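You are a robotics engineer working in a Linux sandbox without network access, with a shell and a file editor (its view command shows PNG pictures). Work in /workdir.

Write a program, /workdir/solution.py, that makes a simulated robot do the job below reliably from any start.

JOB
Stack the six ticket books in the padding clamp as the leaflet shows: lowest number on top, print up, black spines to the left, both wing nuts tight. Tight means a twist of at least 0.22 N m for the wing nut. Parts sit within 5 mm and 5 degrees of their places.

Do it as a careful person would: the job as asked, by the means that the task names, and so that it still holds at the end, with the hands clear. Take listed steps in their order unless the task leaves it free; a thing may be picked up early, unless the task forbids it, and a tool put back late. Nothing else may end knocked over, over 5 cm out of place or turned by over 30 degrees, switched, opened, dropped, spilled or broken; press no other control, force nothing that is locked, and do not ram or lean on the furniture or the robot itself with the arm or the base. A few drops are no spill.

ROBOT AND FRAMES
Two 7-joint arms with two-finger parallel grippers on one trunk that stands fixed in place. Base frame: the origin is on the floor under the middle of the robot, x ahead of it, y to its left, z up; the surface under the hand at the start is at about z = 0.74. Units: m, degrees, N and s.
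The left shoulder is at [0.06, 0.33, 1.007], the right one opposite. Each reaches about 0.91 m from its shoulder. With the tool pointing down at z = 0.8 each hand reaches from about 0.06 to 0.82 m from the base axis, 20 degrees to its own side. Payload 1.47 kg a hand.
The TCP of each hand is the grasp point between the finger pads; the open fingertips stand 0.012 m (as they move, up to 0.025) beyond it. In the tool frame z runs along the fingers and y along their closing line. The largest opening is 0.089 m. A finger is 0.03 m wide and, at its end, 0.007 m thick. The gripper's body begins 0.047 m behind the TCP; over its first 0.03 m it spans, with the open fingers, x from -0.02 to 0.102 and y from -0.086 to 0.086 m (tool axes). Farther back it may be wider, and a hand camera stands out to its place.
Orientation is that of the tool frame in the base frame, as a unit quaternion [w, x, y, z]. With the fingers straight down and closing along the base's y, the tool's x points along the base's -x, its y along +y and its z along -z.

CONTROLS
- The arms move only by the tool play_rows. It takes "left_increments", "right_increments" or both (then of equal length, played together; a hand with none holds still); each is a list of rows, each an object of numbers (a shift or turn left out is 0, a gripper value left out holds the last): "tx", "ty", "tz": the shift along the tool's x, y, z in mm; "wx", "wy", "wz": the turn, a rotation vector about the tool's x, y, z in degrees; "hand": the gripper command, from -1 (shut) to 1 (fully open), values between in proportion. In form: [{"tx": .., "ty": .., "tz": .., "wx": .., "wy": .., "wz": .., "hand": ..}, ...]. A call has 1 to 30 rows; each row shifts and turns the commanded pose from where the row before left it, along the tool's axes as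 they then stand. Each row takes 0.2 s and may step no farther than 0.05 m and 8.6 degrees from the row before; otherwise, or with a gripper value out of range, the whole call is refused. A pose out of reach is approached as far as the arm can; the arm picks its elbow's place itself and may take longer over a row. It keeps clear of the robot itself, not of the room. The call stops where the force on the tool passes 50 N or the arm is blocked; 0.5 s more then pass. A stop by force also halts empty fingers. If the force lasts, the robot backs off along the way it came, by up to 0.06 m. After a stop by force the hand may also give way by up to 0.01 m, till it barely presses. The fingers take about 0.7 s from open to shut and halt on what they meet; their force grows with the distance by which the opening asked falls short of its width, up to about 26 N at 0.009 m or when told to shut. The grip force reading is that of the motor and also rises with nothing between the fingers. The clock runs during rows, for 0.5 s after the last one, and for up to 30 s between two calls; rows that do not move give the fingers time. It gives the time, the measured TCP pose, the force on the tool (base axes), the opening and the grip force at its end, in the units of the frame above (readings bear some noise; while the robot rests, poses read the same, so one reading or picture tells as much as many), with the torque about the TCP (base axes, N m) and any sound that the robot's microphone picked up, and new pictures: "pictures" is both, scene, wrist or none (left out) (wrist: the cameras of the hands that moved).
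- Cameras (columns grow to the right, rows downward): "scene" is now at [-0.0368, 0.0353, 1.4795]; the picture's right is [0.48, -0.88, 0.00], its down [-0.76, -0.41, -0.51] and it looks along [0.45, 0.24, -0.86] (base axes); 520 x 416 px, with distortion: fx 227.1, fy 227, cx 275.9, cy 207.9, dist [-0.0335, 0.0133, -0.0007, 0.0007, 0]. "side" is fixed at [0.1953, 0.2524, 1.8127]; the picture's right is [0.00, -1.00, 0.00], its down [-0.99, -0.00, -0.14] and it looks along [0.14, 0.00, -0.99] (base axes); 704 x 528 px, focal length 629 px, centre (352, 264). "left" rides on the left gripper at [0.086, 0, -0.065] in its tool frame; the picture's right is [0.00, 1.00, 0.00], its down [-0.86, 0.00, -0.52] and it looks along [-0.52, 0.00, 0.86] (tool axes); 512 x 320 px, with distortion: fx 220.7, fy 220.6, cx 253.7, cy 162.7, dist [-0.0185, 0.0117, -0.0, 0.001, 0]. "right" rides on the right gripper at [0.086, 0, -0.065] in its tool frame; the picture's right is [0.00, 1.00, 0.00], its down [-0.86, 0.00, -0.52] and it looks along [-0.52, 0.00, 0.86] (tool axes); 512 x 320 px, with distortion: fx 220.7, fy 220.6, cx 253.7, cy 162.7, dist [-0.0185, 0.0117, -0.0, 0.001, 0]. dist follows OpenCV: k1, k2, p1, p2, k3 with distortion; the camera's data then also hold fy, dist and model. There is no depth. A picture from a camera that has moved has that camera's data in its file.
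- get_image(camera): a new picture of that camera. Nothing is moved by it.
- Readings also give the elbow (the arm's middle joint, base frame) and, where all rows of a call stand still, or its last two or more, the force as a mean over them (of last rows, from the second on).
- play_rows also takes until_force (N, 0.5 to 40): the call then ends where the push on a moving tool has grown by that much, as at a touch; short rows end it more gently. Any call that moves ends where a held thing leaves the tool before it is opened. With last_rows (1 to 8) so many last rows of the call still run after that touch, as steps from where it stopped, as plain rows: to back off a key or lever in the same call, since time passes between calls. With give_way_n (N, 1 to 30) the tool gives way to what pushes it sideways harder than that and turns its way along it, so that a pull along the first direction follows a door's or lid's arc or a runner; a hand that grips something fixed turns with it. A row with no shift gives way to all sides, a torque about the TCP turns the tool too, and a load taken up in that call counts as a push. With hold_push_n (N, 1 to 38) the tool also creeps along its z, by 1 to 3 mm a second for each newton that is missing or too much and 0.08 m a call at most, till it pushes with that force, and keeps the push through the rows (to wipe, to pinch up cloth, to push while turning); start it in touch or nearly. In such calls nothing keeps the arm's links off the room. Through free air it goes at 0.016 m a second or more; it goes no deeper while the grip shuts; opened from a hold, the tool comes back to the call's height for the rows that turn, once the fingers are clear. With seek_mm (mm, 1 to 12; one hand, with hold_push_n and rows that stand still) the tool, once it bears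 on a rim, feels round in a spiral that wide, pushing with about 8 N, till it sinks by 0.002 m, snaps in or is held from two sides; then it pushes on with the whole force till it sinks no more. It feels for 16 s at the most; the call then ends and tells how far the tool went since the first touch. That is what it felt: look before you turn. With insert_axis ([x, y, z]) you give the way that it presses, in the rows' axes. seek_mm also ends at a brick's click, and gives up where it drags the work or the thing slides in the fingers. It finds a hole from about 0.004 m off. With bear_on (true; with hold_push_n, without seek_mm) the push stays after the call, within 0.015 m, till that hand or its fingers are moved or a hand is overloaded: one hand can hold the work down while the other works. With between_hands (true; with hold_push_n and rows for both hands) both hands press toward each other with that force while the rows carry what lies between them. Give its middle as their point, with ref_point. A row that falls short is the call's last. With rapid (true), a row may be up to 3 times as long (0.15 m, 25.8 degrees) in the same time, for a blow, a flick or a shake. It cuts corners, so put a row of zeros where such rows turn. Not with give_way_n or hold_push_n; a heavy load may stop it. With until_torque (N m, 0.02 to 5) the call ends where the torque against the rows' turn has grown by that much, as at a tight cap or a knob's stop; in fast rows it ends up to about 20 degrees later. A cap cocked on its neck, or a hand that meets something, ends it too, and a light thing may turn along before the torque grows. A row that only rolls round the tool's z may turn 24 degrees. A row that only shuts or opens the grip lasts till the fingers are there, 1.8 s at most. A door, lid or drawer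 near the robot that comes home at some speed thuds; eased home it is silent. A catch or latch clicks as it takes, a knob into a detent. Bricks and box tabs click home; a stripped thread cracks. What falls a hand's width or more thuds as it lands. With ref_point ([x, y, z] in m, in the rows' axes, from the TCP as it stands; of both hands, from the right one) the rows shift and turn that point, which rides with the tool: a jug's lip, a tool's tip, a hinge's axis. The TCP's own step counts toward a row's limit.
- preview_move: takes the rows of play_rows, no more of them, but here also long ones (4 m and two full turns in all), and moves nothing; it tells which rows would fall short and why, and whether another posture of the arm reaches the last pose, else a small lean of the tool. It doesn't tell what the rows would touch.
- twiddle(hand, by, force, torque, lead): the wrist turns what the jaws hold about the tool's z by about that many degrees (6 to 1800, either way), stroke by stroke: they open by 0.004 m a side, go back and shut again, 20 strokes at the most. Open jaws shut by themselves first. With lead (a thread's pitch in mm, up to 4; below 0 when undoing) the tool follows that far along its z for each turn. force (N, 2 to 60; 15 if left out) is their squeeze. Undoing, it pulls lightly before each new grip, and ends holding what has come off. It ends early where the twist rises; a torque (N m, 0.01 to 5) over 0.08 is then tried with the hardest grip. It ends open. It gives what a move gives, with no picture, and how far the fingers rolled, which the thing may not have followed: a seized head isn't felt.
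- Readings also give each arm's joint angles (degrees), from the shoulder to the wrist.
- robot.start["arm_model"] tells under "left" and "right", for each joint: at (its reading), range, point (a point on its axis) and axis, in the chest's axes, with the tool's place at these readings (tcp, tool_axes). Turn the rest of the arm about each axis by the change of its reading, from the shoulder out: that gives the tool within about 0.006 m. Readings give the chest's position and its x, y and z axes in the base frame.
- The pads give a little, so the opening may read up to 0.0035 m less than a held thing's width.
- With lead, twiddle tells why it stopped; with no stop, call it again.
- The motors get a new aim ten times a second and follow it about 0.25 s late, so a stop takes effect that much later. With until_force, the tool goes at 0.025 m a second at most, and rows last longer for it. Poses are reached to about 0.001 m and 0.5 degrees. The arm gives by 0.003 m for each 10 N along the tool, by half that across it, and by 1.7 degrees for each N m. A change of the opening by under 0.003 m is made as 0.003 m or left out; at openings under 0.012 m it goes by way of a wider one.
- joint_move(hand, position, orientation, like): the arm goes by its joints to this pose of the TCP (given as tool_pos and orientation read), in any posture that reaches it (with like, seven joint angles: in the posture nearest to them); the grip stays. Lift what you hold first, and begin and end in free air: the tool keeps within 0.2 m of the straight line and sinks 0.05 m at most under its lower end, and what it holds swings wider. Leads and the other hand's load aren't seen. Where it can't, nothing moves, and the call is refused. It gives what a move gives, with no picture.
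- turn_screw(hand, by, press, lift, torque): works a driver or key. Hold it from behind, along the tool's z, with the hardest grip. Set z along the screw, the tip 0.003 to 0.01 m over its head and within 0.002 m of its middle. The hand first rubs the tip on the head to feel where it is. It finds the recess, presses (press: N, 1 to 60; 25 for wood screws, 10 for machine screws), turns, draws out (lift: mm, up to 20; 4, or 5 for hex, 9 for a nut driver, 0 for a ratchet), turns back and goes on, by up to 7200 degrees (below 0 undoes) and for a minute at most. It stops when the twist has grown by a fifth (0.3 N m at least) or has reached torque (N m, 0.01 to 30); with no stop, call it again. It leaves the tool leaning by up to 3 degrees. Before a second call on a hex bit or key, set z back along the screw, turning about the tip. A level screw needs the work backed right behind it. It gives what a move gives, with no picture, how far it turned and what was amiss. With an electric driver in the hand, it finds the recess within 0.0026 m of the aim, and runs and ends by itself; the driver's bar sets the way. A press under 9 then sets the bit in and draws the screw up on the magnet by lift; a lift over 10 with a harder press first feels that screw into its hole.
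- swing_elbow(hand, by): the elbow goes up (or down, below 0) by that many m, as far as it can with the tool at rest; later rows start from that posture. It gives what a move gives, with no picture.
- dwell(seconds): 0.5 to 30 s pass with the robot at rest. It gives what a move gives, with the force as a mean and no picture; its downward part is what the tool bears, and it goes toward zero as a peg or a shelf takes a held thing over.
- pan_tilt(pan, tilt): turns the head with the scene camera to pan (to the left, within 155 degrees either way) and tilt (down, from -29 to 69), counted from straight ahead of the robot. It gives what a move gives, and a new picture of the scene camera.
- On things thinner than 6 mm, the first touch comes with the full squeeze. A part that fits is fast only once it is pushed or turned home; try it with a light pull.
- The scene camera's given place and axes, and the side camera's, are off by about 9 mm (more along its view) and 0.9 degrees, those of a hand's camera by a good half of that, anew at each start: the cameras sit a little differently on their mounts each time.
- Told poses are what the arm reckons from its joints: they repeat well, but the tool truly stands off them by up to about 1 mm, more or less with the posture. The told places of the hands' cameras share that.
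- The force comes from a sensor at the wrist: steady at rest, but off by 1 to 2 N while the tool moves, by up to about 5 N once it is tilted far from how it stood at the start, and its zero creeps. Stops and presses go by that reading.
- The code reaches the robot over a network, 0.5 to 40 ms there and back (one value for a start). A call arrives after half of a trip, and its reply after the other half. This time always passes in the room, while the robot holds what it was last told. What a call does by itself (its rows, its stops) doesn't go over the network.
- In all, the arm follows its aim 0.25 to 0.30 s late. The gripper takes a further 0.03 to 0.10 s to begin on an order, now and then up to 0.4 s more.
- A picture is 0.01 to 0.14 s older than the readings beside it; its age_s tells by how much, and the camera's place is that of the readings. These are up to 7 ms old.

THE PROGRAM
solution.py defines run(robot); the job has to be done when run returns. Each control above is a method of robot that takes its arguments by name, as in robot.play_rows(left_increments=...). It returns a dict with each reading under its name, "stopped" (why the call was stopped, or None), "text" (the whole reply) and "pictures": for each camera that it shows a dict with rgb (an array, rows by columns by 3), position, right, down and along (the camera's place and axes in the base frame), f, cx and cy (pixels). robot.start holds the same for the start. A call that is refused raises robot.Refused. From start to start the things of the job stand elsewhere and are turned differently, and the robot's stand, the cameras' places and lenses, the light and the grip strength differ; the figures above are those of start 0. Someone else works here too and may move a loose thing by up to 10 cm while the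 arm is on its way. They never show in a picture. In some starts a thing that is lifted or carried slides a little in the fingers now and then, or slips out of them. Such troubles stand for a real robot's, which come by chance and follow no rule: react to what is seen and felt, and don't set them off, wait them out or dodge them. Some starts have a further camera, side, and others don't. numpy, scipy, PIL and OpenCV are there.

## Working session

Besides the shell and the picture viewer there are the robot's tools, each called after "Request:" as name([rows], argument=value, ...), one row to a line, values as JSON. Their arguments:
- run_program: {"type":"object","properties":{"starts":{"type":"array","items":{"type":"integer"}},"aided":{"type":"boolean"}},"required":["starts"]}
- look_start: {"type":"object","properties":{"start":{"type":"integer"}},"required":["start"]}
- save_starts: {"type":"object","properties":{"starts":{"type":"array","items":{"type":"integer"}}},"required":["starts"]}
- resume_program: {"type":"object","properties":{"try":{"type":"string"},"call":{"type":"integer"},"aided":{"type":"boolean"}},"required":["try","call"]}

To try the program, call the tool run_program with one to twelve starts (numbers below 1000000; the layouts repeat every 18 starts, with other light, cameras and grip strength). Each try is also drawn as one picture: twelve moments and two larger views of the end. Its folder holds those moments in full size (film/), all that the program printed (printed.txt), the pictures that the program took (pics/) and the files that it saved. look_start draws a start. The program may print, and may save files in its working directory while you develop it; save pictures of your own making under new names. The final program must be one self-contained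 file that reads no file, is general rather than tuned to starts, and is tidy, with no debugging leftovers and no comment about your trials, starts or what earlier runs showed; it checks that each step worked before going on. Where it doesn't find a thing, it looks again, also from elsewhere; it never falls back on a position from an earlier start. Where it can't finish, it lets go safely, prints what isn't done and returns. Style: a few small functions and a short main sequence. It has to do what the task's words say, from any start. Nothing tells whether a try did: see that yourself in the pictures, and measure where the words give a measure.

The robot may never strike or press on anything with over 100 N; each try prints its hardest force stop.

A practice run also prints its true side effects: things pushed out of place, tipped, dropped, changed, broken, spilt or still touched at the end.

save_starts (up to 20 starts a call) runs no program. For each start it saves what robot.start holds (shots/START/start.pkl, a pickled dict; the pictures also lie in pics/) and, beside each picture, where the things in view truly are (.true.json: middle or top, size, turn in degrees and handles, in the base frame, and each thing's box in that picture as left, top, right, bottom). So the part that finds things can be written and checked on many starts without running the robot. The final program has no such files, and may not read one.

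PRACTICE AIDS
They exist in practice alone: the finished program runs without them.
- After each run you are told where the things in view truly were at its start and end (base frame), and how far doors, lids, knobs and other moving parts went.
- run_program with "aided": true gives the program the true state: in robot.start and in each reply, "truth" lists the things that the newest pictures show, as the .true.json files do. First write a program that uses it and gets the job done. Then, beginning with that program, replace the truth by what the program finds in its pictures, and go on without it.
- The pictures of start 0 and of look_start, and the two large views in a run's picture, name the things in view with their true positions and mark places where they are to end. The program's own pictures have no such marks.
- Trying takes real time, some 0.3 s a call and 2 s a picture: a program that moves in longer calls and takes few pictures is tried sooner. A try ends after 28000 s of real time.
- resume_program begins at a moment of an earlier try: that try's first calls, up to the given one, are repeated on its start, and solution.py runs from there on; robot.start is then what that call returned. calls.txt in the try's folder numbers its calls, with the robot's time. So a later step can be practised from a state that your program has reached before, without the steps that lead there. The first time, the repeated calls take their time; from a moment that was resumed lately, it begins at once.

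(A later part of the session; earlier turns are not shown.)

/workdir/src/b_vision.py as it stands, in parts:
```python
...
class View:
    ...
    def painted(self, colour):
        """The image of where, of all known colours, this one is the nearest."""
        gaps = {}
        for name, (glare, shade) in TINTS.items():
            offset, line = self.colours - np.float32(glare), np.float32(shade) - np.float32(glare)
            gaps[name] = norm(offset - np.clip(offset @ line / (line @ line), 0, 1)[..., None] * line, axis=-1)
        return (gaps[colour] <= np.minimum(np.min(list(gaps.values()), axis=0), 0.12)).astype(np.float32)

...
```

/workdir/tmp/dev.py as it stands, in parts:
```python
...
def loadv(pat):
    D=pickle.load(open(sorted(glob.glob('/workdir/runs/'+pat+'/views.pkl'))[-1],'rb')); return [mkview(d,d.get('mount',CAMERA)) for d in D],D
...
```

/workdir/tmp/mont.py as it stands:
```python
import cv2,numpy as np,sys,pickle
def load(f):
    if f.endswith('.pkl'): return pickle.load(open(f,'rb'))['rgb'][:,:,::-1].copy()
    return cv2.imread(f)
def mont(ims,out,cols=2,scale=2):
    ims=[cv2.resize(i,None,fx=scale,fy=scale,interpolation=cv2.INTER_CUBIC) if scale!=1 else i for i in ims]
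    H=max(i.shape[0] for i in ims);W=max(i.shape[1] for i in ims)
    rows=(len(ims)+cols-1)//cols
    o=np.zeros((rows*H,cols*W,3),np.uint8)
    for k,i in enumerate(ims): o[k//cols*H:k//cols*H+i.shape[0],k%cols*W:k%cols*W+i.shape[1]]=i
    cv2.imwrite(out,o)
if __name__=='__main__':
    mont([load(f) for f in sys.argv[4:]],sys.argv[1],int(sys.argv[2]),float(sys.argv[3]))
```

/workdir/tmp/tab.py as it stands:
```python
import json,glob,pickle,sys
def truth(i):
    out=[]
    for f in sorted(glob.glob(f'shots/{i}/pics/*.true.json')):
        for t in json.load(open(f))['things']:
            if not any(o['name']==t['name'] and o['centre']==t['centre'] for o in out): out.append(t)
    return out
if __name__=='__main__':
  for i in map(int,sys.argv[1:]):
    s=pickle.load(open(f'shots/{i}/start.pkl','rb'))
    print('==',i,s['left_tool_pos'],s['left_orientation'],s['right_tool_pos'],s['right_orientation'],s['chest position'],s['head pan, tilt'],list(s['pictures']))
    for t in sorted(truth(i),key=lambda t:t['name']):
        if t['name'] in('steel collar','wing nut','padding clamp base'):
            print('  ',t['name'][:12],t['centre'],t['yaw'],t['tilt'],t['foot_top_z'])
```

```bash
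cd /workdir && cat src/c_parts.py src/d_find.py
```

```text
TINTS = {  # each colour in glare and in shade, as relative_colours gives it
    "mat": [(0, -0.015, 0.04), (0, 0.03, -0.08)], "black": [(0.03, -0.03, -0.17), (0, -0.05, -0.45)],
    "wood": [(0.16, 0.1, -0.02), (0.24, 0.25, -0.12)], "tan": [(0.05, 0.14, 0.13), (0.16, 0.26, 0.09)],
    "base": [(-0.1, 0.03, 0.07), (-0.32, 0.23, -0.03)], "red": [(0.5, 0.02, -0.03), (0.95, 0.1, -0.18)],
    "orange": [(0.15, 0.31, 0.09), (0.32, 0.55, 0.05)], "blue": [(-0.11, -0.15, 0.15), (-0.2, -0.23, 0.09)],
    "green": [(-0.12, 0.11, 0.14), (-0.2, 0.24, 0.11)], "pink": [(0.11, -0.13, 0.12), (0.29, -0.13, 0.08)],
    "yellow": [(0, 0.13, 0.15), (0.08, 0.75, 0.11)], "white": [(0.02, 0, 0.14), (0, -0.1, 0.16)]}
TABLE, MAT_TOP = 0.74, 0.752
PLATE, ROD_TOP, ROD_Y, PEG, SPINE, PITCH = 0.022, 0.173, 0.108, 0.013, 0.013, 0.00125
SOCKET = np.array([0.028, 0.0725])
ANGLE_BAR = np.array([[1.5, 1.5], [-20, 1.5], [-20, -1.5], [-1.5, -1.5], [-1.5, -20], [1.5, -20]]) / 1000
WING = np.array([[8.5, 3.5], [17.5, 9], [20, 16.3], [18, 20.7], [13.2, 21.2], [7.7, 12.5]]) / 1000

# A way to hold a part: the point midway between the fingers, the tool's yaw, the part's width there, how far the
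# fingertips go beyond that point, and whether the part can be put in the clamp when held so.
Pinch = namedtuple("Pinch", "centre yaw width bite final")
# turns: the turns about its upright axis with which a part fits its place equally well.
Kind = namedtuple("Kind", "name colour size edges pinches turns", defaults=((), (0,)))


def slab(name, colour, size, marks=(), offset=0.0, turns=(0, 180)):
    """A flat part, held across at offset from its middle towards the hand's camera, or else further out."""
    width, length, height = size
    pinches = [Pinch((0, side * along, height / 2), side * 90, width, height / 2 - 0.002, along == offset)
               for side in (1, -1) for along in (offset, 0.035, -0.035)]
    edges = [prism(rectangle(width, length), 0, height)] + [mark(polygon, height) for polygon in marks]
    return Kind(name, colour, size, np.concatenate(edges), pinches, turns)


MAT = slab("mat", "mat", (0.31, 0.78, MAT_TOP - TABLE))
HOLDER = slab("guides' holder", "wood", (0.048, 0.14, 0.018))
BASE = slab("clamp", "base", (0.104, 0.256, PLATE), [rectangle(0.01, 0.01) + SOCKET * [1, side] for side in (1, -1)])
CLAMP_EDGES = np.concatenate([BASE.edges] + [mark(circle(0.007) + [0, y], ROD_TOP) for y in (ROD_Y, -ROD_Y)])
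BOARD = slab("pressing board", "tan", (0.052, 0.14, 0.012), offset=-0.009)
BOOKS = [slab(f"{colour} ticket book", colour, (0.052, 0.14, 0.016), [rectangle(0.052, SPINE) + [0, 0.0635]], -0.009, (0,))
         for colour in ("orange", "blue", "green", "pink", "yellow", "white")]  # numbers 0501 down to 0001
BAR = slab("top bar", "red", (0.028, 0.248, 0.012), [circle(0.01) + [0, y] for y in (ROD_Y, -ROD_Y)], 0.03)
GUIDE = Kind("corner guide", None, (0.04, 0.04, 0.125),
             np.concatenate([prism(ANGLE_BAR, PEG, 0.125, 0.006), mark(ANGLE_BAR, 0.125, UP, 0.002),
                             prism(rectangle(0.009, 0.009), 0, PEG)]),
             [Pinch((-0.00925, -0.00925, 0.111), yaw, 0.0215, 0.012, True) for yaw in (0, 90)])
COLLAR = Kind("collar", None, (0.024, 0.024, 0.008), ring(0.024, 0.009, 0.008),
              [Pinch((0, 0, 0.004), yaw, 0.024, 0.003, True) for yaw in range(0, 360, 15)], range(0, 360, 60))
NUT = Kind("wing nut", None, (0.04, 0.04, 0.021),
           np.concatenate([ring(0.018, 0.008, 0.012)] + [
               placed(pose(R=turn(UP, yaw) @ turn(X, 90)), prism(WING, -0.00175, 0.00175, 0.002)) for yaw in (0, 180)]),
           [Pinch((0, 0, 0.006), yaw, 0.018, 0.004, True) for yaw in (0, 180)]
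           + [Pinch((0, 0, 0.016), yaw, 0.04, 0.006, False) for yaw in (90, -90)], range(0, 360, 60))


# ---------------------------------------------------------------- finding the parts

FLAT = (0.005, 0.005, 1e-5, 1e-5, 1e-5, 0.05)  # how far a fit may stray along and about a part's axes
LOOSE = (0.008, 0.008, 0.004, 0.1, 0.1, 0.1)
RANDOM = np.random.default_rng(0)


def likeness(view, paint, kind, T):
    """How much the top of a flat part at T looks like its kind: by its colour, a book also by its spine and heading."""
    width, length, height = kind.size
    top = box_points([-0.44 * width, -0.48 * length, height], [0.44 * width, 0.48 * length, height], 0.003)
    share = view.at(paint, apply(T, top)[None]).mean()
    if not kind.name.endswith("book"):
        return share ** 3
    x, y, _ = top.T
    ink = (y > length / 2 - SPINE) + 0.6 * ((abs(x - 0.011) < 0.0075) & (abs(y + 0.023) < 0.04))
    brightness = sample(view.colours, view.project(apply(T, top))[None])[0, :, 2]
    return np.sqrt(share) * max(0, unit(ink.mean() - ink) @ unit(brightness - brightness.mean())) ** 2


def find_slab(view, kind, heights, least=0.25):
    """The pose of a flat part that lies at one of these heights, or None."""
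    paint, found = view.painted(kind.colour), [(least, None)]
    for height in heights:
        for rough in rectangles(view.at(paint, GRID + (height + kind.size[2]) * UP), kind.size):
            for yaw in (0, 180) if kind.name.endswith("book") else (0,):
                for shift in ((0, 0), (0, 0.007), (0, 0.013), (0.005, 0), (-0.005, 0)):
                    start = rough @ pose(R=turn(UP, yaw)) @ pose([*shift, height])
                    T, score = fit([view], kind.edges, start, FLAT, (6, 4, 3, 2, 2))
                    found.append((score * likeness(view, paint, kind, T), T))
    return max(found, key=lambda item: item[0])[1]


def find_guides(view, holder):
    """The poses of the guides that stand in the holder, from left to right."""
    found = [best_fit([view], GUIDE.edges, [holder @ pose([0, y, 0.005], turn(UP, yaw)) for yaw in range(0, 360, 90)],
                      (0.002, 0.002, 0.0005, 0.02, 0.02, 0.15), (5, 3, 2, 2, 2)) for y in (0.035, -0.035)]
    return [T for T, score in found if score > 0.45]


def signs(view, kind):
    """A plan of where a nut seems to lie, by its brass, or a collar, by edges that run in all directions."""
    points = GRID + MAT_TOP * UP
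    brass = blur(view.at(view.brass(), points), 3)
    if kind is NUT:
        return brass
    strength, direction = view.contrast()
    strength *= cv2.erode(view.free, np.ones((5, 5)))
    edges = [blur(view.at(cv2.blur(strength * (direction == k), (3, 3)), points), 3) for k in range(4)]
    return 4 * np.min(edges, axis=0) * (brass < 0.02)


def find_attitude(views, kind, near, count=200):
    """The pose of a collar or a nut, however it lies, from close views, and how well it fits."""
    def cover(R, p):
        points = outline @ R.transpose(0, 2, 1) + p[:, None]
        return sum(sample(cue, view.project(points), cv2.INTER_LINEAR).mean(1) for view, cue in zip(views, cues))

    middle = pose(kind.size[2] / 2 * UP)
    edges = placed(inv(middle), kind.edges)
    outline = RANDOM.permutation(np.unique(edges[:, 0].round(4), axis=0))[:90]
    cues = [blur(view.brass(), 1) if kind is NUT else blur(view.contrast()[0], 1.5) for view in views]
    R = Rotation.from_euler("ZYZ", RANDOM.uniform(0, 2 * np.pi, (count, 3))).as_matrix()
    p = RANDOM.normal(near, 0.005, (count, 3))
    for size in np.geomspace(1, 0.15, 60):
        new_R, new_p = R @ turn(RANDOM.normal(0, 23, (count, 3)), size), RANDOM.normal(p, 0.003 * size)
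        better = cover(new_R, new_p) > cover(R, p)
        R[better], p[better] = new_R[better], new_p[better]
    T, score = best_fit(views, edges, map(pose, p, R), [0.003] * 3 + [0.3] * 3, (5, 3, 3, 2, 2, 2))
    if kind is COLLAR and T[2, 2] < 0:
        T = T @ pose(R=turn(X, 180))
    return T @ inv(middle), score


def settled(T, kind):
    """T put level, if it is nearly so."""
    if angle(T[:3, 2], UP) > 5:
        return T
    middle = pose(kind.size[2] / 2 * UP)
    return pose((T @ middle)[:3, 3], swing(T[:3, 2], UP) @ T[:3, :3]) @ inv(middle)


def calibrate(views, start):
    """The camera's mount and the clamp's pose that best explain these views of the clamp, and how well."""
    def locate(values):
        mount, clamp = nudged(CAMERA, values[:6]), nudged(start, values[6:12])
        return [inv(view.tool @ mount) @ shifted(clamp, error) for view, error in zip(views, values[12:].reshape(-1, 3))]

    spread = np.r_[0.004, 0.004, 0.007, [0.01] * 3, np.multiply(FLAT, 2), [0.0003] * 3 * len(views)]
    values, score = align(views, CLAMP_EDGES, locate, spread, (14, 10, 7, 5, 3, 2, 2))
    return nudged(CAMERA, values[:6]), nudged(start, values[6:12]), score


def find_in_hand(view, kind, expected):
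    """The pose of a held part in the tool's frame; it may have slid or tipped between the pads."""
    slides = [pose([x, 0, z], turn(Y, tip)) for x, z, tip in
              ((0, 0, 0), (0.008, 0, 0), (-0.008, 0, 0), (0, 0.006, 0), (0, 0, 10), (0, 0, -10))]
    T, score = best_fit([view], placed(expected, kind.edges), [view.tool @ slide for slide in slides],
                        (0.005, 0.0003, 0.002, 0.004, 0.1, 0.004), (12, 8, 5, 3, 2, 2))
    return inv(view.tool) @ T @ expected, score
```

```bash
cd /workdir && cat tmp/dev.py tmp/t19.py tmp/cal.py tmp/tab3.py
```

```text
import sys,pickle,glob,types,time
sys.path.insert(0,'/workdir/tmp')
exec(''.join(open(f).read() for f in sorted(glob.glob('/workdir/src/[a-z]_*.py'))))
from tab3 import alltruth
from mont import mont
np.set_printoptions(precision=2,suppress=True,linewidth=200)
def mkview(d,mount=CAMERA):
    return View(d['pic'],types.SimpleNamespace(get=lambda n:d['tcp'],mount=mount,opening=d['width']))
def loadv(pat):
    D=pickle.load(open(sorted(glob.glob('/workdir/runs/'+pat+'/views.pkl'))[-1],'rb')); return [mkview(d,d.get('mount',CAMERA)) for d in D],D
def draw(v,items,scale=1,box=None):
    im=v.image[:,:,::-1].clip(0,255).astype(np.uint8).copy(); o=np.zeros(2)
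    if box is not None:
        c=v.project(np.array(box[0])); im=cv2.getRectSubPix(im,(box[1],box[1]),tuple(c.tolist())); o=c-(box[1]-1)/2
    im=cv2.resize(im,None,fx=scale,fy=scale,interpolation=cv2.INTER_CUBIC)
    for edges,T in items:
        P,q,n,w=v.find_edges(edges,inv(v.camera)@T,2)
        if len(P):
          for p in (v.project(apply(T,P))-o+0.5)*scale-0.5: cv2.circle(im,tuple(np.round(p*16).astype(int).tolist()),10,(255,0,255),-1,cv2.LINE_AA,4)
    return im
def fitshape(views,make,T,spread,shape0,sspread,reaches=(5,3,2,2,2,2)):
    """fits pose and shape parameters; make(p) must keep the sample count"""
    x=np.zeros(6+len(shape0)); sp=np.r_[spread,sspread]; shape0=np.array(shape0,float); E0=make(shape0)
    dE=[(make(shape0+1e-6*e)-E0)/1e-6 for e in np.eye(len(shape0))]
    def model(x): return E0+sum(d*p for d,p in zip(dE,x[6:]))
    for reach in reaches:
        E=model(x); F=[]
        for v in views:
            P,q,n,w=v.find_edges(E,inv(v.camera)@nudged(T,x[:6]),reach); idx=[int(np.argmin(((E[:,0]-p)**2).sum(1))) for p in P]; F.append((idx,q,n,w))
        def res(x): E=model(x); Tn=nudged(T,x[:6]); return np.concatenate([((v.project(apply(Tn,E[i,0]))-q)*n).sum(1) for v,(i,q,n,w) in zip(views,F)])
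        W=np.concatenate([f[3] for f in F]); r=res(x); J=np.stack([res(x+1e-3*c)-r for c in np.diag(sp)],1)*1e3; st=0*x
        for _ in range(4):
            A=J.T*W/(1+((r+J@st)/(reach/4))**2); st=-np.linalg.solve(A@J+np.eye(len(x)),A@r+x/sp)
        x=x+st*sp
    return nudged(T,x[:6]),shape0+x[6:],(W*np.exp(-res(x)**2)).mean()
from cal import *
for s in map(int,sys.argv[1:]):
    Vs,D=loadv(f'00[78]_start{s}'); A=alltruth(s); b=truepose([t for t in A if 'base' in t['name']][0]); v=Vs[0]; t0=time.time()
    o=f'{s}'
    for kind,h,p in((BASE,MAT_TOP,[0,0]),(MAT,TABLE,[.045,0]),(HOLDER,MAT_TOP,[.164,-.235])):
        T=find_slab(v,kind,[h],0)
        o+=f' {kind.colour} '+('NONE' if T is None else f"{norm(T[:2,3]-b[:2,3]-p)*1e3:.0f} {fit([v],kind.edges,T,FLAT,(2,))[1]:.2f} {likeness(v,v.painted(kind.colour),kind,T):.2f}")
    o+=' |'
    for kind in [BOARD,*BOOKS,BAR]:
        T=find_slab(v,kind,[MAT_TOP],0); c=[t for t in A if t['name']==kind.name]
        if T is None: o+=f' {kind.colour}:NONE'; continue
        m=apply(T,kind.size[2]/2*UP); t=min(c,key=lambda t:norm(m-t['centre'])); e=norm((m-t['centre'])[:2])*1e3; ey=wrap(heading(T[:3,0])-t['yaw']-90,360 if 'book' in kind.name else 180)
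        sc=fit([v],kind.edges,T,FLAT,(2,))[1]*likeness(v,v.painted(kind.colour),kind,T)
        o+=f" {kind.colour}:{e:.0f}mm,{ey:.0f}d,{sc:.2f}" if e>3 or abs(ey)>3 else f' {sc:.2f}'
    print(o,f'{time.time()-t0:.0f}s',flush=True)
from dev import *
def calib(views,T):
    def locate(v): return [inv(view.tool@nudged(CAMERA,v[:6]))@shifted(nudged(T,v[6:12]),v[12+3*k:15+3*k]) for k,view in enumerate(views)]
    sp=np.r_[.004,.004,.007,[.01]*3,.01,.01,1e-5,1e-5,1e-5,.05,[3e-4]*3*len(views)]
    v,s=align(views,CLAMP_EDGES,locate,sp,(14,10,7,5,3,2,2))
    M=nudged(CAMERA,v[:6])
    for view in views: view.camera=view.tool@M
    return M,nudged(T,v[6:12]),s
def truepose(t):
    return pose([*t['centre'][:2],t['foot_top_z'][0]],turn(UP,t['yaw']+90))
if __name__=='__main__':
  for s in range(18):
    Vs,D=loadv(f'00[78]_start{s}'); b=truepose([t for t in alltruth(s) if 'base' in t['name']][0])
    M,T2,s2=calib(Vs[:5],b); M2,T3,s3=calib(Vs[5:],b)
    for k,d in enumerate(D): d['mount']=M if k<5 else M2
    pickle.dump(D,open(glob.glob(f'runs/00[78]_start{s}/views.pkl')[0],'wb'))
    print(s,round(s2,2),round(s3,2),end='|')
import sys,pickle,glob
sys.path.insert(0,'tmp')
import numpy as np
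from tab import truth
def alltruth(s):
    V=pickle.load(open(glob.glob(f'runs/00[78]_start{s}/views.pkl')[0],'rb')); out=[]
    for v in V:
        for t in v['truth']:
            if not any(o['name']==t['name'] and np.linalg.norm(np.subtract(o['centre'],t['centre']))<0.01 for o in out): out.append(t)
    return out
if __name__=='__main__':
  for s in range(18):
    T=alltruth(s); b=[t for t in T if 'base' in t['name']][0]['centre']
    o=f'{s:2d} base {b[0]:.3f} {b[1]:.3f} |'
    for t in sorted(T,key=lambda t:t['name']):
        if t['name'] in('steel collar','wing nut'):
            c=t['centre']; o+=f" {t['name'][0]}({c[0]:.2f},{c[1]:.2f},{c[2]:.3f},t{t['tilt']})"
    print(o)
```

```bash
cd /workdir && sed -i 's/\[0.44 \* width, 0.48 \* length, height\], 0.003)/[0.44 * width, 0.48 * length, height], length \/ 45)/' src/d_find.py && (python tmp/t19.py 0 1 2 3 4 5 6 7 8 > tmp/o1.txt 2>&1 & python tmp/t19.py 9 10 11 12 13 14 15 16 17 > tmp/o2.txt 2>&1; wait); cat tmp/o1.txt tmp/o2.txt
```

```text
0 base 0 0.78 0.95 mat 1 0.76 0.08 wood 302 0.44 1.00 | 0.97 0.47 0.63 0.57 0.56 0.06 0.51 0.87 5s
1 base 1 0.92 0.96 mat 1 0.76 0.10 wood 376 0.33 0.96 | 0.90 0.49 0.52 0.49 0.56 0.61 0.47 0.92 5s
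2 base 1 0.93 0.94 mat 0 0.77 0.10 wood 258 0.42 0.78 | 0.96 orange:25mm,0d,0.07 0.59 0.54 0.54 0.38 0.54 0.88 5s
3 base 1 0.93 0.96 mat 2 0.81 0.10 wood 325 0.40 0.91 | 0.89 0.52 0.50 0.51 0.57 0.58 0.48 0.92 5s
4 base 1 0.92 0.93 mat 3 0.79 0.11 wood 461 0.39 0.48 | 0.75 0.57 0.45 0.55 0.66 0.61 white:5mm,-5d,0.31 0.89 5s
5 base 1 0.80 0.96 mat 1 0.79 0.09 wood 340 0.39 0.96 | 0.87 0.50 0.68 0.54 0.54 0.58 0.50 0.93 4s
6 base 0 0.92 0.97 mat 1 0.86 0.10 wood 1 0.80 0.40 | 0.97 0.04 0.62 0.54 0.56 yellow:14mm,178d,0.01 white:1mm,-7d,0.40 0.85 4s
7 base 1 0.81 0.96 mat 1 0.74 0.08 wood 217 0.40 0.93 | 0.98 0.53 0.62 0.56 0.56 0.02 0.51 0.83 4s
8 base 1 0.88 0.95 mat 3 0.83 0.08 wood 293 0.45 0.76 | 0.98 0.12 0.63 0.57 0.59 0.04 0.52 0.78 4s
9 base 0 0.93 0.95 mat 1 0.81 0.10 wood 267 0.47 1.00 | 0.89 0.52 0.57 0.52 0.55 0.56 0.51 0.94 5s
10 base 0 0.75 0.98 mat 1 0.74 0.11 wood 454 0.48 0.81 | 0.82 0.53 0.52 0.41 0.57 0.56 0.43 0.92 5s
11 base 1 0.80 0.97 mat 1 0.79 0.12 wood 367 0.32 0.98 | 0.73 0.61 0.67 0.48 0.60 0.63 0.62 0.92 5s
12 base 1 0.80 0.93 mat 1 0.72 0.09 wood 197 0.44 0.96 | 0.97 0.38 0.59 0.58 0.54 yellow:8mm,0d,0.02 0.53 0.89 5s
13 base 1 0.79 0.93 mat 1 0.76 0.11 wood 122 0.39 0.94 | 0.91 0.56 0.53 0.49 0.56 0.42 0.52 0.92 5s
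14 base 1 0.90 0.98 mat 1 0.77 0.14 wood 473 0.58 0.67 | 0.85 0.40 0.48 0.44 0.62 0.60 0.47 0.88 5s
15 base 1 0.84 0.98 mat 1 0.74 0.10 wood 330 0.41 0.75 | 0.84 0.47 0.54 0.49 0.52 0.55 0.37 0.88 4s
16 base 1 0.85 0.96 mat 2 0.84 0.08 wood 234 0.36 0.94 | 0.97 0.12 0.64 0.59 0.59 yellow:43mm,90d,0.01 0.52 0.75 4s
17 base 1 0.92 0.95 mat 2 0.66 0.13 wood 281 0.41 1.00 | 0.89 0.25 0.53 0.54 0.62 0.60 0.46 0.91 4s
```

View /workdir/start0/pics/000_scene.png

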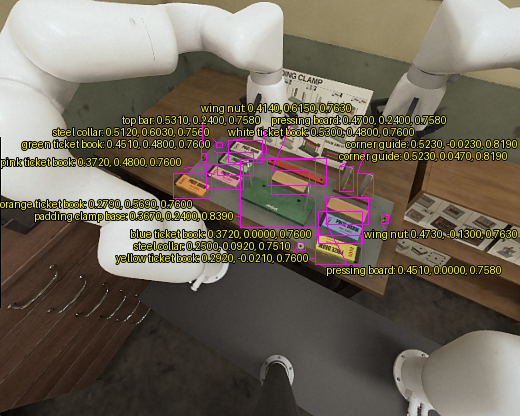

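```bash
cd /workdir && cat tmp/mont.py && cat > tmp/t20.py <<'E'
from cal import *
ims=[]
for s in (0,6,8,16):
    Vs,D=loadv(f'00[78]_start{s}'); v=Vs[0]
    im=cv2.resize(v.image[:,:,::-1].clip(0,255).astype(np.uint8),None,fx=1.5,fy=1.5,interpolation=cv2.INTER_CUBIC)
    p=np.stack([v.painted('tan'),v.painted('yellow'),np.maximum(v.painted('yellow'),v.painted('orange'))],-1)
    ims+= [im,cv2.resize((p*255).astype(np.uint8),None,fx=1.5,fy=1.5)]
cv2.imwrite('tmp/a.png',np.vstack([np.hstack(ims[i:i+2])[40:400] for i in range(0,8,2)]))
E
python tmp/t20.py
```

```text
import cv2,numpy as np,sys,pickle
def load(f):
    if f.endswith('.pkl'): return pickle.load(open(f,'rb'))['rgb'][:,:,::-1].copy()
    return cv2.imread(f)
def mont(ims,out,cols=2,scale=2):
    ims=[cv2.resize(i,None,fx=scale,fy=scale,interpolation=cv2.INTER_CUBIC) if scale!=1 else i for i in ims]
    H=max(i.shape[0] for i in ims);W=max(i.shape[1] for i in ims)
    rows=(len(ims)+cols-1)//cols
    o=np.zeros((rows*H,cols*W,3),np.uint8)
    for k,i in enumerate(ims): o[k//cols*H:k//cols*H+i.shape[0],k%cols*W:k%cols*W+i.shape[1]]=i
    cv2.imwrite(out,o)
if __name__=='__main__':
    mont([load(f) for f in sys.argv[4:]],sys.argv[1],int(sys.argv[2]),float(sys.argv[3]))
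```

View /workdir/tmp/a.png

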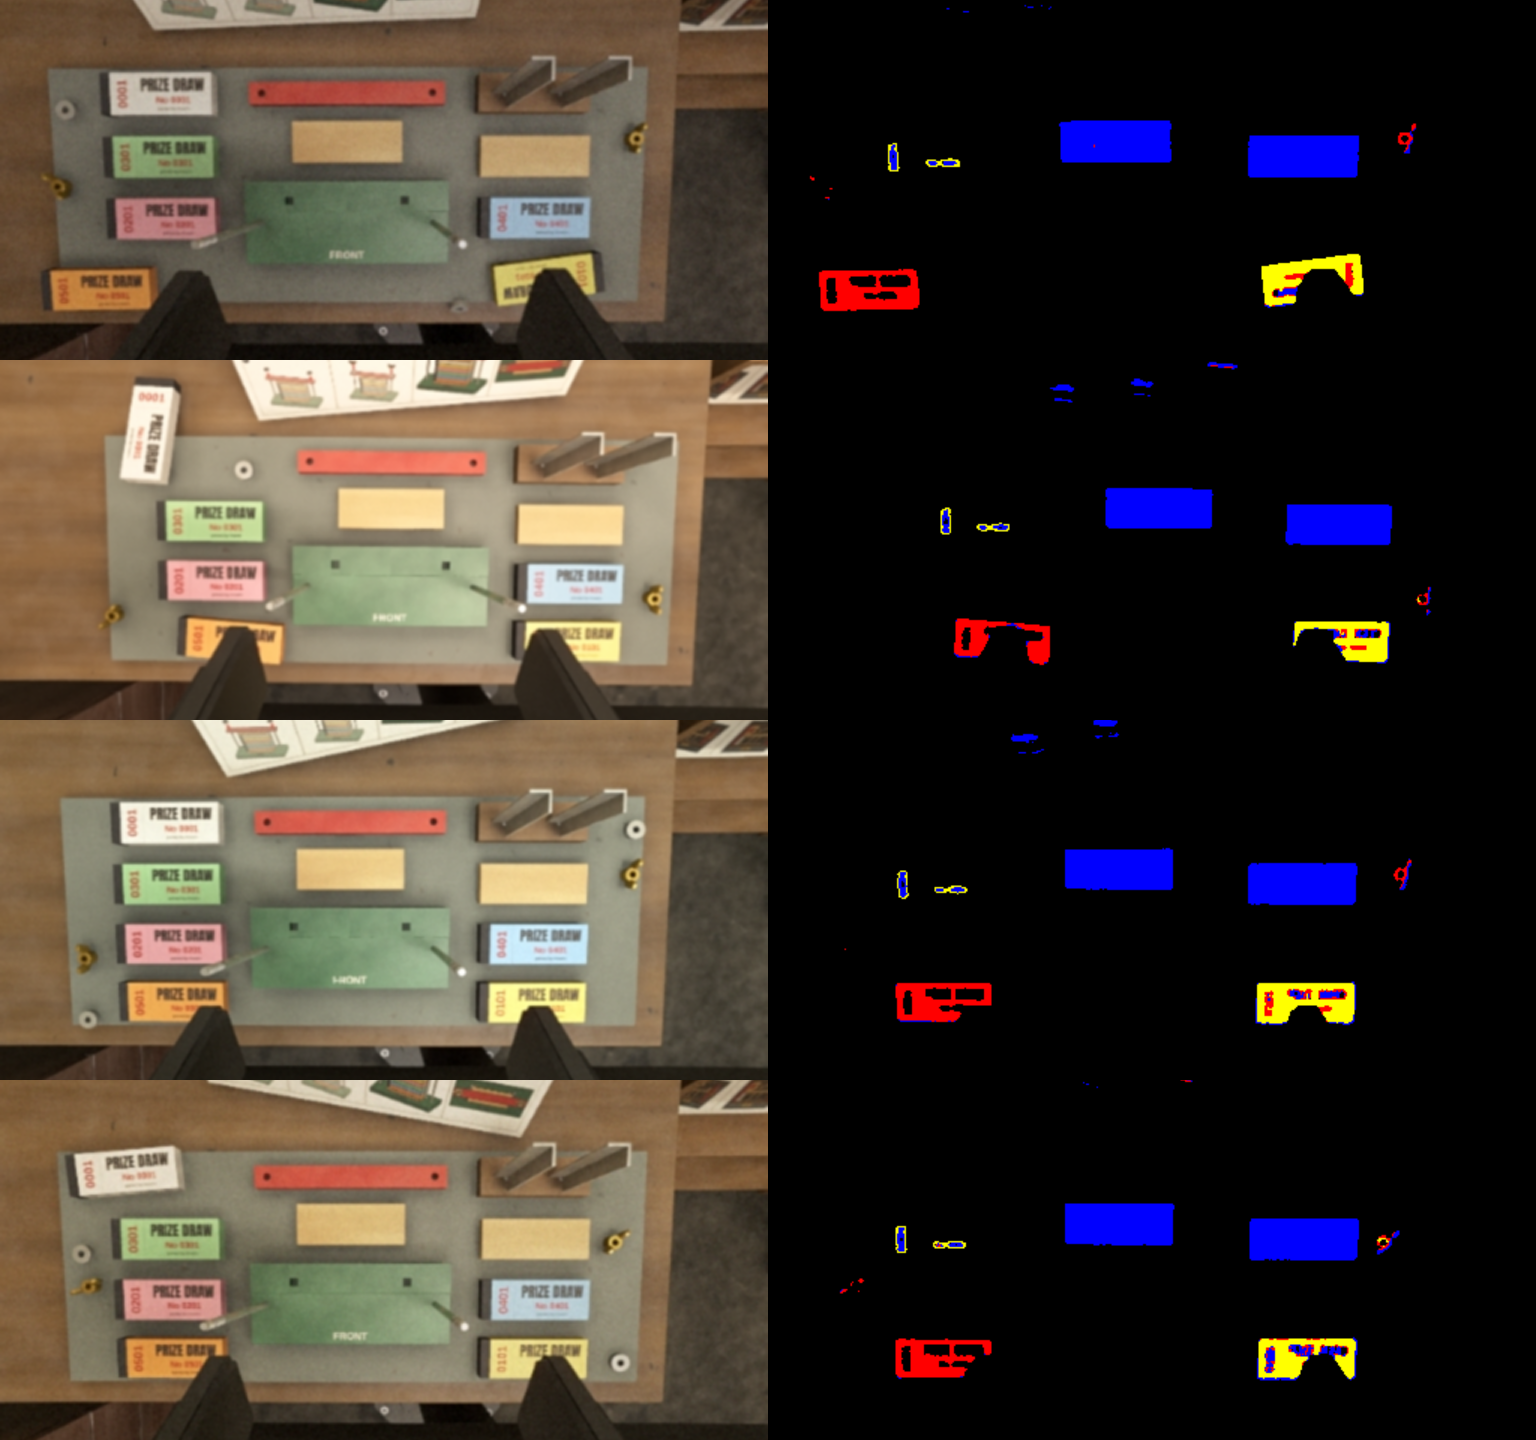

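```bash
cd /workdir && wc -l tmp/v*.py && cat tmp/v3.py | head -90
```

```text
   7 tmp/v1.py
   6 tmp/v2.py
   4 tmp/v3.py
   8 tmp/v4.py
   9 tmp/v5.py
  10 tmp/v6.py
  22 tmp/v7.py
  66 total
from cal import *
Vs,D=loadv('00[78]_start3'); ims=[]
for k in (0,5,7,8): ims.append(draw(Vs[k],[],4,([.573,-.04,.83],170)))
mont(ims,'tmp/a.png',2,1)
```

```bash
cd /workdir && cat tmp/t18.py | head -60; python - <<'E'
import pickle,numpy as np
s=pickle.load(open(sorted(__import__('glob').glob('shots/*/start.pkl'))[0],'rb'))
print(s.keys()); m=s['arm_model']['left']; print(np.round(m['point'],3),m['tcp'],m['range'])
import glob
for f in sorted(glob.glob('shots/*/start.pkl'),key=lambda f:int(f.split('/')[1])):
    s=pickle.load(open(f,'rb')); p=s['pictures']['scene']; a=np.array(p['along']); q=np.array(p['position'])+a*(.75-p['position'][2])/a[2]
    print(f.split('/')[1],q[:2].round(2),s['left_tool_pos'],s['right_tool_pos'],s['chest position'])
E
```

```text
from t15 import *
def search(views,kind,c,rng,N=200):
    mid=pose([0,0,kind.size[2]/2]); edges=placed(inv(mid),kind.edges); sp=[.003]*3+[.3]*3
    pts=rng.permutation(np.unique(edges[:,0].round(4),axis=0))[:90]; cues=[cue(v,kind) for v in views]
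    def cover(R,p): 
        P=pts@R.transpose(0,2,1)+p[:,None]; s=0
        for q,v in zip(cues,views):
            px=v.project(P); s=s+((sample(q,px,cv2.INTER_LINEAR)-.4)).mean(1)
        return s
    R=Rotation.from_euler('ZYZ',rng.uniform(0,2*np.pi,(N,3))).as_matrix(); p=c+rng.normal(0,.005,(N,3)); sc=cover(R,p)
    for size in np.geomspace(1,.15,60):
        R2=R@Rotation.from_rotvec(rng.normal(0,.4*size,(N,3))).as_matrix(); p2=p+rng.normal(0,.003*size,(N,3)); s2=cover(R2,p2)
        b=s2>sc; R[b],p[b],sc[b]=R2[b],p2[b],s2[b]
    o=np.argsort(-sc)[:200]
    res=sorted((fit(views,edges,pose(a,b),sp,(5,3,3,2,2,2)) for a,b in zip(p[o],R[o])),key=lambda r:-r[1])
    return res[0][0]@inv(mid),res[0][1]
if __name__=='__main__':
  rng=np.random.default_rng(0); ims=[]
  for s,t,V in groups():
    kind=NUT if 'nut' in t['name'] else COLLAR; t0=time.time()
    m=sum(signs(v,kind) for v in V)/len(V)*(norm(GRID[...,:2]-t['centre'][:2],axis=-1)<.04); P,h=peaks(m,1); c=P[0]+.756*UP
    o=f"{s} {t['name'][:5]} {len(V)} {t['tilt']} h={h[0]:.2f} e={norm(c[:2]-t['centre'][:2])*1e3:.0f}"
    for k in range(5):
        T,sc=search(V,kind,c,rng); a=angle(T[:3,2],UP); a=min(a,180-a) if kind is COLLAR else a; o+=f" | {a:.0f} {sc:.2f}"
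    print(o,f'{time.time()-t0:.1f}s')
dict_keys(['stopped', 'text', 'time', 'left_tool_pos', 'left_orientation', 'left_wrist_force', 'left_torque', 'left_width', 'left_finger_force', 'left_joint angles', 'left_elbow', 'right_tool_pos', 'right_orientation', 'right_wrist_force', 'right_torque', 'right_width', 'right_finger_force', 'right_joint angles', 'right_elbow', 'chest position', 'chest axes', 'head pan, tilt', 'pictures', 'arm_model'])
[[ 0.06   0.33   0.   ]
 [ 0.06   0.33   0.   ]
 [-0.026  0.427  0.263]
 [ 0.022  0.42   0.281]
 [ 0.36   0.328  0.261]
 [ 0.36   0.328  0.261]
 [ 0.432  0.303  0.164]] [0.4326, 0.3032, 0.0139] [[-175.0, 175.0], [-116.0, 118.0], [-175.0, 175.0], [-3.0, 181.0], [-175.0, 175.0], [-95.0, 178.0], [-175.0, 175.0]]
0 [0.35 0.24] [0.4325, 0.3032, 1.0208] [0.5228, -0.0255, 1.0557] [0.0, 0.0001, 1.007]
1 [0.44 0.13] [0.4313, 0.1679, 1.0765] [0.4101, -0.2141, 1.0526] [-0.0001, 0.0, 1.0069]
2 [0.37 0.18] [0.3714, 0.1256, 1.0705] [0.3615, -0.1514, 1.1035] [-0.0, -0.0002, 1.0071]
3 [0.51 0.11] [0.3633, 0.1463, 1.0872] [0.4217, -0.1906, 1.0437] [0.0, 0.0, 1.007]
4 [0.48 0.13] [0.45, 0.1069, 1.0064] [0.4018, -0.2301, 1.0923] [0.0, -0.0001, 1.007]
5 [0.4  0.23] [0.4075, 0.2197, 1.0498] [0.4492, -0.1106, 1.0278] [0.0, 0.0004, 1.0069]
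6 [0.37 0.17] [0.557, 0.3142, 1.0256] [0.4357, -0.156, 1.0183] [0.0, 0.0001, 1.0071]
7 [0.38 0.25] [0.2688, 0.6716, 1.0586] [0.5383, -0.028, 1.0376] [0.0, 0.0002, 1.0072]
8 [0.39 0.22] [0.3868, 0.2528, 1.0922] [0.3749, -0.114, 1.1056] [0.0, -0.0001, 1.007]
9 [0.44 0.17] [0.4224, 0.1892, 1.0836] [0.3666, -0.1371, 1.0788] [-0.0001, -0.0001, 1.007]
10 [0.49 0.17] [0.4041, 0.2256, 1.054] [0.3793, -0.0971, 1.0701] [-0.0, 0.0002, 1.0072]
11 [0.44 0.23] [0.4077, 0.2189, 1.0471] [0.4406, -0.1395, 1.0354] [-0.0002, -0.0002, 1.007]
12 [0.36 0.24] [0.4629, 0.4428, 1.0088] [0.4622, 0.023, 1.0366] [-0.0, -0.0002, 1.0071]
13 [0.44 0.2 ] [0.3776, 0.2679, 1.0626] [0.4884, -0.0557, 1.0276] [-0.0, 0.0001, 1.0073]
14 [0.5  0.15] [0.4088, 0.217, 1.0596] [0.3836, -0.0774, 1.0671] [0.0001, -0.0, 1.0071]
15 [0.42 0.19] [0.3683, 0.1319, 1.1024] [0.4142, -0.208, 1.035] [-0.0, -0.0001, 1.0069]
16 [0.39 0.2 ] [0.4057, 0.2249, 1.0643] [0.3805, -0.094, 1.0614] [-0.0, -0.0, 1.007]
17 [0.46 0.08] [0.3877, 0.0498, 1.0612] [0.4671, -0.3698, 1.0299] [0.0003, 0.0001, 1.0069]
```

```bash
cd /workdir && ls runs/011_start5 runs/019_start5; ls *.py dev* 2>/dev/null; grep -l "044" -r --include=*.py . | head; sed -n 1,40p runs/011_start5/calls.txt | cut -c1-200
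```

```text
runs/011_start5:
calls.txt
film
film.png
pics
printed.txt
solution.py

runs/019_start5:
calls.txt
film
film.png
pics
printed.txt
solution.py
v01_nut.pkl
v02_nut.pkl
v03_nut.pkl
body.py
exp_lib.py
lib0.py
solution.py
./solution.py
./tmp/gaps.py
./tmp/old_core.py
./exp_lib.py
./runs/007_start1/solution.py
./runs/010_start5/solution.py
./runs/008_start16/solution.py
./runs/020_start35/solution.py
./runs/014_start5/solution.py
./runs/019_start5/solution.py
1 5.4 s play_rows
2 8.5 s play_rows
3 8.5 s get_image
4 13.3 s play_rows
5 14.5 s play_rows
6 16.6 s play_rows
7 16.6 s get_image
8 21.1 s play_rows
9 21.2 s get_image
10 24.0 s play_rows
11 31.4 s play_rows
12 31.4 s get_image
13 32.5 s play_rows
14 34.3 s play_rows
15 34.3 s get_image
16 37.4 s play_rows
17 37.5 s get_image
18 42.3 s play_rows
19 43.2 s play_rows
20 45.3 s play_rows
21 45.4 s get_image
22 49.5 s play_rows
23 49.5 s get_image
24 52.5 s play_rows
25 69.7 s play_rows
26 69.7 s get_image
27 71.1 s play_rows
28 72.8 s play_rows
29 72.8 s get_image
30 74.2 s play_rows
31 75.9 s play_rows
32 80.1 s play_rows
33 81.0 s play_rows
34 81.9 s play_rows
35 86.2 s play_rows
36 87.1 s play_rows
37 88.0 s play_rows
38 92.0 s play_rows
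39 92.9 s play_rows
40 93.9 s play_rows
```

```bash
cd /workdir && awk '/^def run|^def layer|^def place/{p=1} p' runs/011_start5/solution.py | tail -70; echo ------; tail -45 runs/019_start5/solution.py; echo -----; tail -30 runs/014_start5/solution.py
```

```text
def layer(L,x,y,level):
    o=0.009; z=0.752+tip(0.052)+0.002; fw=0.010 if level<0.81 else 0.002
    L.move(pose([x,y-o,0.98],down(90)),opening=0.060)
    L.move(pose([x,y-o,z+0.02],down(90))); L.move(pose([x,y-o,z],down(90)),step=0.005,until_force=5)
    grip(L,0)
    lift=L.pose[2,3]-0.752
    L.move(pose([x,y-o,0.98],down(90)))
    L.move(at(-fw,-o,0.98,90),at(-fw,-o,0.897+lift,90))
    L.move(at(-fw,-o,level+lift-0.002,90),step=0.005,until_force=2.5); say(L,f'lower (want {level+lift:.4f})')
    grip(L,0.060)
    if fw>0.005:
        zp=level+tip(0.06)+0.003
        L.move(shifted(L.aim,[0,0,0.025]),at(-0.085,-o,zp+0.022,90),at(-0.085,-o,zp,90),step=0.02)
        L.move(at(-0.026-0.044-0.002,-o,zp,90),step=0.004,until_force=6); say(L,'push')
        L.move(shifted(L.aim,[-0.01,0,0]),at(-0.08,-o,0.98,90))
    else: L.move(at(-fw,-o,0.99,90))
def run(robot):
    L,R=Arm(robot,'left'),Arm(robot,'right')
    L.move(at(-0.09,0,0.98,90),opening=0.02)
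    for d in (0.0015,0.003,0.006,0.012,0.019):
        z=0.774+tip(L.width)-d
        L.move(at(-0.085,0,z,90)); L.move(at(-0.06,0,z,90),step=0.001,until_force=2.5)
        print(d,'thick',round(B[0]-0.052-L.pose[0,3]-L.width/2,4),L.get('wrist_force'),round(0.774+tip(L.width)-L.pose[2,3],4))
        L.move(at(-0.085,0,z,90))
    L.move(at(-0.03,0,0.83,90)); L.move(at(-0.03,0,0.78,90),step=0.002,until_force=2.5); print('plate',L.pose[2,3]-tip(L.width),L.get('wrist_force'))
    L.move(at(-0.03,0,0.98,90))
    level=.774
    for x,y,th in ((.52,.24,.012),(.344,.48,.016),(.422,0,.016),(.501,.48,.016),(.422,.48,.016),(.344,0,.016),(.58,.48,.016),(.501,0,.012)):
        layer(L,x,y,level); level+=th
------
    """The tool pose from which the camera sees target a little above the picture's middle."""
    R = down(yaw, lean)
    sight = R @ CAMERA_AXES @ [0, -0.1, 1]
    return pose(target - distance * sight - R @ CAMERA_PLACE, R)

import pickle
np.set_printoptions(precision=4,suppress=True,linewidth=200)
def tip(w): return 0.0112+np.sqrt(.055**2-(w/2-.00894)**2)-.042039
def grip(a,w): a.play([{'hand':max(-1,min(1,w/0.0445-1))}]); return a.width
def say(a,tag,full=False):
    print(tag,a.pose[:3,3],'F',a.get('wrist_force'),'T',a.get('torque'),'w',a.width,(a.reading['stopped'] or '')[:70],a.reading.get('sound',''), 't',a.reading['time'])
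    if full: print('   ',[l for l in a.reading['text'].split('\n') if not l.startswith(('left_','right_','chest','time','head'))])
N=[0]
def snap(a,tag):
    r=a.robot.get_image(camera=a.side); N[0]+=1
    pickle.dump(dict(tag=tag,side=a.side,pic=r['pictures'][a.side],rgb=r['pictures'][a.side]['rgb'],tcp=a.get('tool_pos'),width=a.width,truth=r.get('truth')),open(f'v{N[0]:02d}_{tag}.pkl','wb'))
    return r.get('truth')
def show(T,name):
    for t in T:
        if name in t['name']: print('   truth',t['name'],t['centre'],t['yaw'],t['tilt'],t['foot_top_z'])
B=np.array([0.417,0.24,0.772])
def at(x,y,z,yaw,lean=0): return pose([B[0]+x,B[1]+y,z],down(yaw,lean))
def run(robot):
    L,R=Arm(robot,'left'),Arm(robot,'right'); B[0]=0.418
    def nut(): 
        T=snap(L,'nut'); print([(t['name'][:5],t['centre'],t['yaw']) for t in T if t['name'] in('wing nut','padding clamp base','top bar')])
    def roll(d,st=23,**k):
        n=int(abs(d)/st)+1; ok=L.play([{'wz':d/n}]*n+[{}],**k)
        y=L.yaw-d*(1 if ok else 0.5); L.yaw=y+wrap(yaw_and_lean(L.pose[:3,:3])[0]-y); L.aim=pose(L.aim[:3,3],down(L.yaw)); return ok
    Y={.108:2,-.108:2}; Z={.108:0.9515,-.108:0.9515}; done=0
    for k in range(8):
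      for ry in (.108,-.108):
        yaw=wrap(Y[ry]-80,180)+80
        L.move(at(0,ry,0.975,L.yaw)); roll(L.yaw-yaw); L.move(at(0,ry,Z[ry],yaw)); grip(L,0.012); t=L.reading['time']
        ok=roll(196,until_torque=0.12); say(L,f"{k} {ry} yaw {L.yaw:.0f} dt {L.reading['time']-t:.1f}"); out=[]
        Z[ry]-=(yaw-L.yaw-16)/360*0.00125
        if not ok:
          for j in range(20):
            roll(6); L.play([{},{}]); out.append((round(L.yaw),L.get('torque')[2],round(np.hypot(*L.get('wrist_force')[:2]),1),L.width,L.reading.get('sound') or ''))
            if abs(L.get('torque')[2])>(0.5 if done<2 else 1.2): break
          print(' '.join(f'{a}:{b}/{c}/{w}{d}' for a,b,c,w,d in out)); done+=1
        Y[ry]=L.yaw+16
        grip(L,0.05); L.move(shifted(L.aim,[0,0,0.025]))
      nut()
      if done>=3: break
-----
def grip(a,w): a.play([{'hand':max(-1,min(1,w/0.0445-1))}]); return a.width
def say(a,tag,full=False):
    print(tag,a.pose[:3,3],'F',a.get('wrist_force'),'T',a.get('torque'),'w',a.width,(a.reading['stopped'] or '')[:70],a.reading.get('sound',''), 't',a.reading['time'])
    if full: print('   ',[l for l in a.reading['text'].split('\n') if not l.startswith(('left_','right_','chest','time','head'))])
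N=[0]
def snap(a,tag):
    r=a.robot.get_image(camera=a.side); N[0]+=1
    pickle.dump(dict(tag=tag,side=a.side,pic=r['pictures'][a.side],rgb=r['pictures'][a.side]['rgb'],tcp=a.get('tool_pos'),width=a.width,truth=r.get('truth')),open(f'v{N[0]:02d}_{tag}.pkl','wb'))
    return r.get('truth')
def show(T,name):
    for t in T:
        if name in t['name']: print('   truth',t['name'],t['centre'],t['yaw'],t['tilt'],t['foot_top_z'])
B=np.array([0.417,0.24,0.772])
def at(x,y,z,yaw,lean=0): return pose([B[0]+x,B[1]+y,z],down(yaw,lean))
def run(robot):
    L,R=Arm(robot,'left'),Arm(robot,'right'); B[0]=0.418
    x,y=.402,.598; z=0.752+tip(0.018)+0.002; yaw=0
    L.move(pose([x,y,1.0],down(yaw)),opening=0.034)
    L.move(pose([x,y,z+0.03],down(yaw))); snap(L,'pre'); L.move(pose([x,y,z],down(yaw)),step=0.005,until_force=5); snap(L,'at')
    grip(L,0); lift=L.pose[2,3]-0.752; say(L,'grip')
    L.move(pose([x,y,1.0],down(yaw))); say(L,'lifted')
    def nut(): show([t for t in snap(L,'nut') if t['centre'][2]>0.8],'nut')
    for ex,ey,seek in ((0.002,0.001,4),):
        L.move(at(ex,0.108+ey,0.98,yaw),at(ex,0.108+ey,0.929+lift,yaw)); nut()
        L.move(at(ex,0.108+ey,0.918+lift,yaw),step=0.002,until_force=2); say(L,f'{ex,ey} bottom {L.pose[2,3]-lift:.4f}')
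        if seek:
            L.play([{}]*3,hold_push_n=4,seek_mm=seek); say(L,f'seek bottom {L.pose[2,3]-lift:.4f}',True); L.aim=L.pose
        nut()
    for k in range(2):
        L.play([{'wz':6}]*12,hold_push_n=4,until_torque=0.15); say(L,f'turn bottom {L.pose[2,3]-lift:.4f}',k==1); nut()
```

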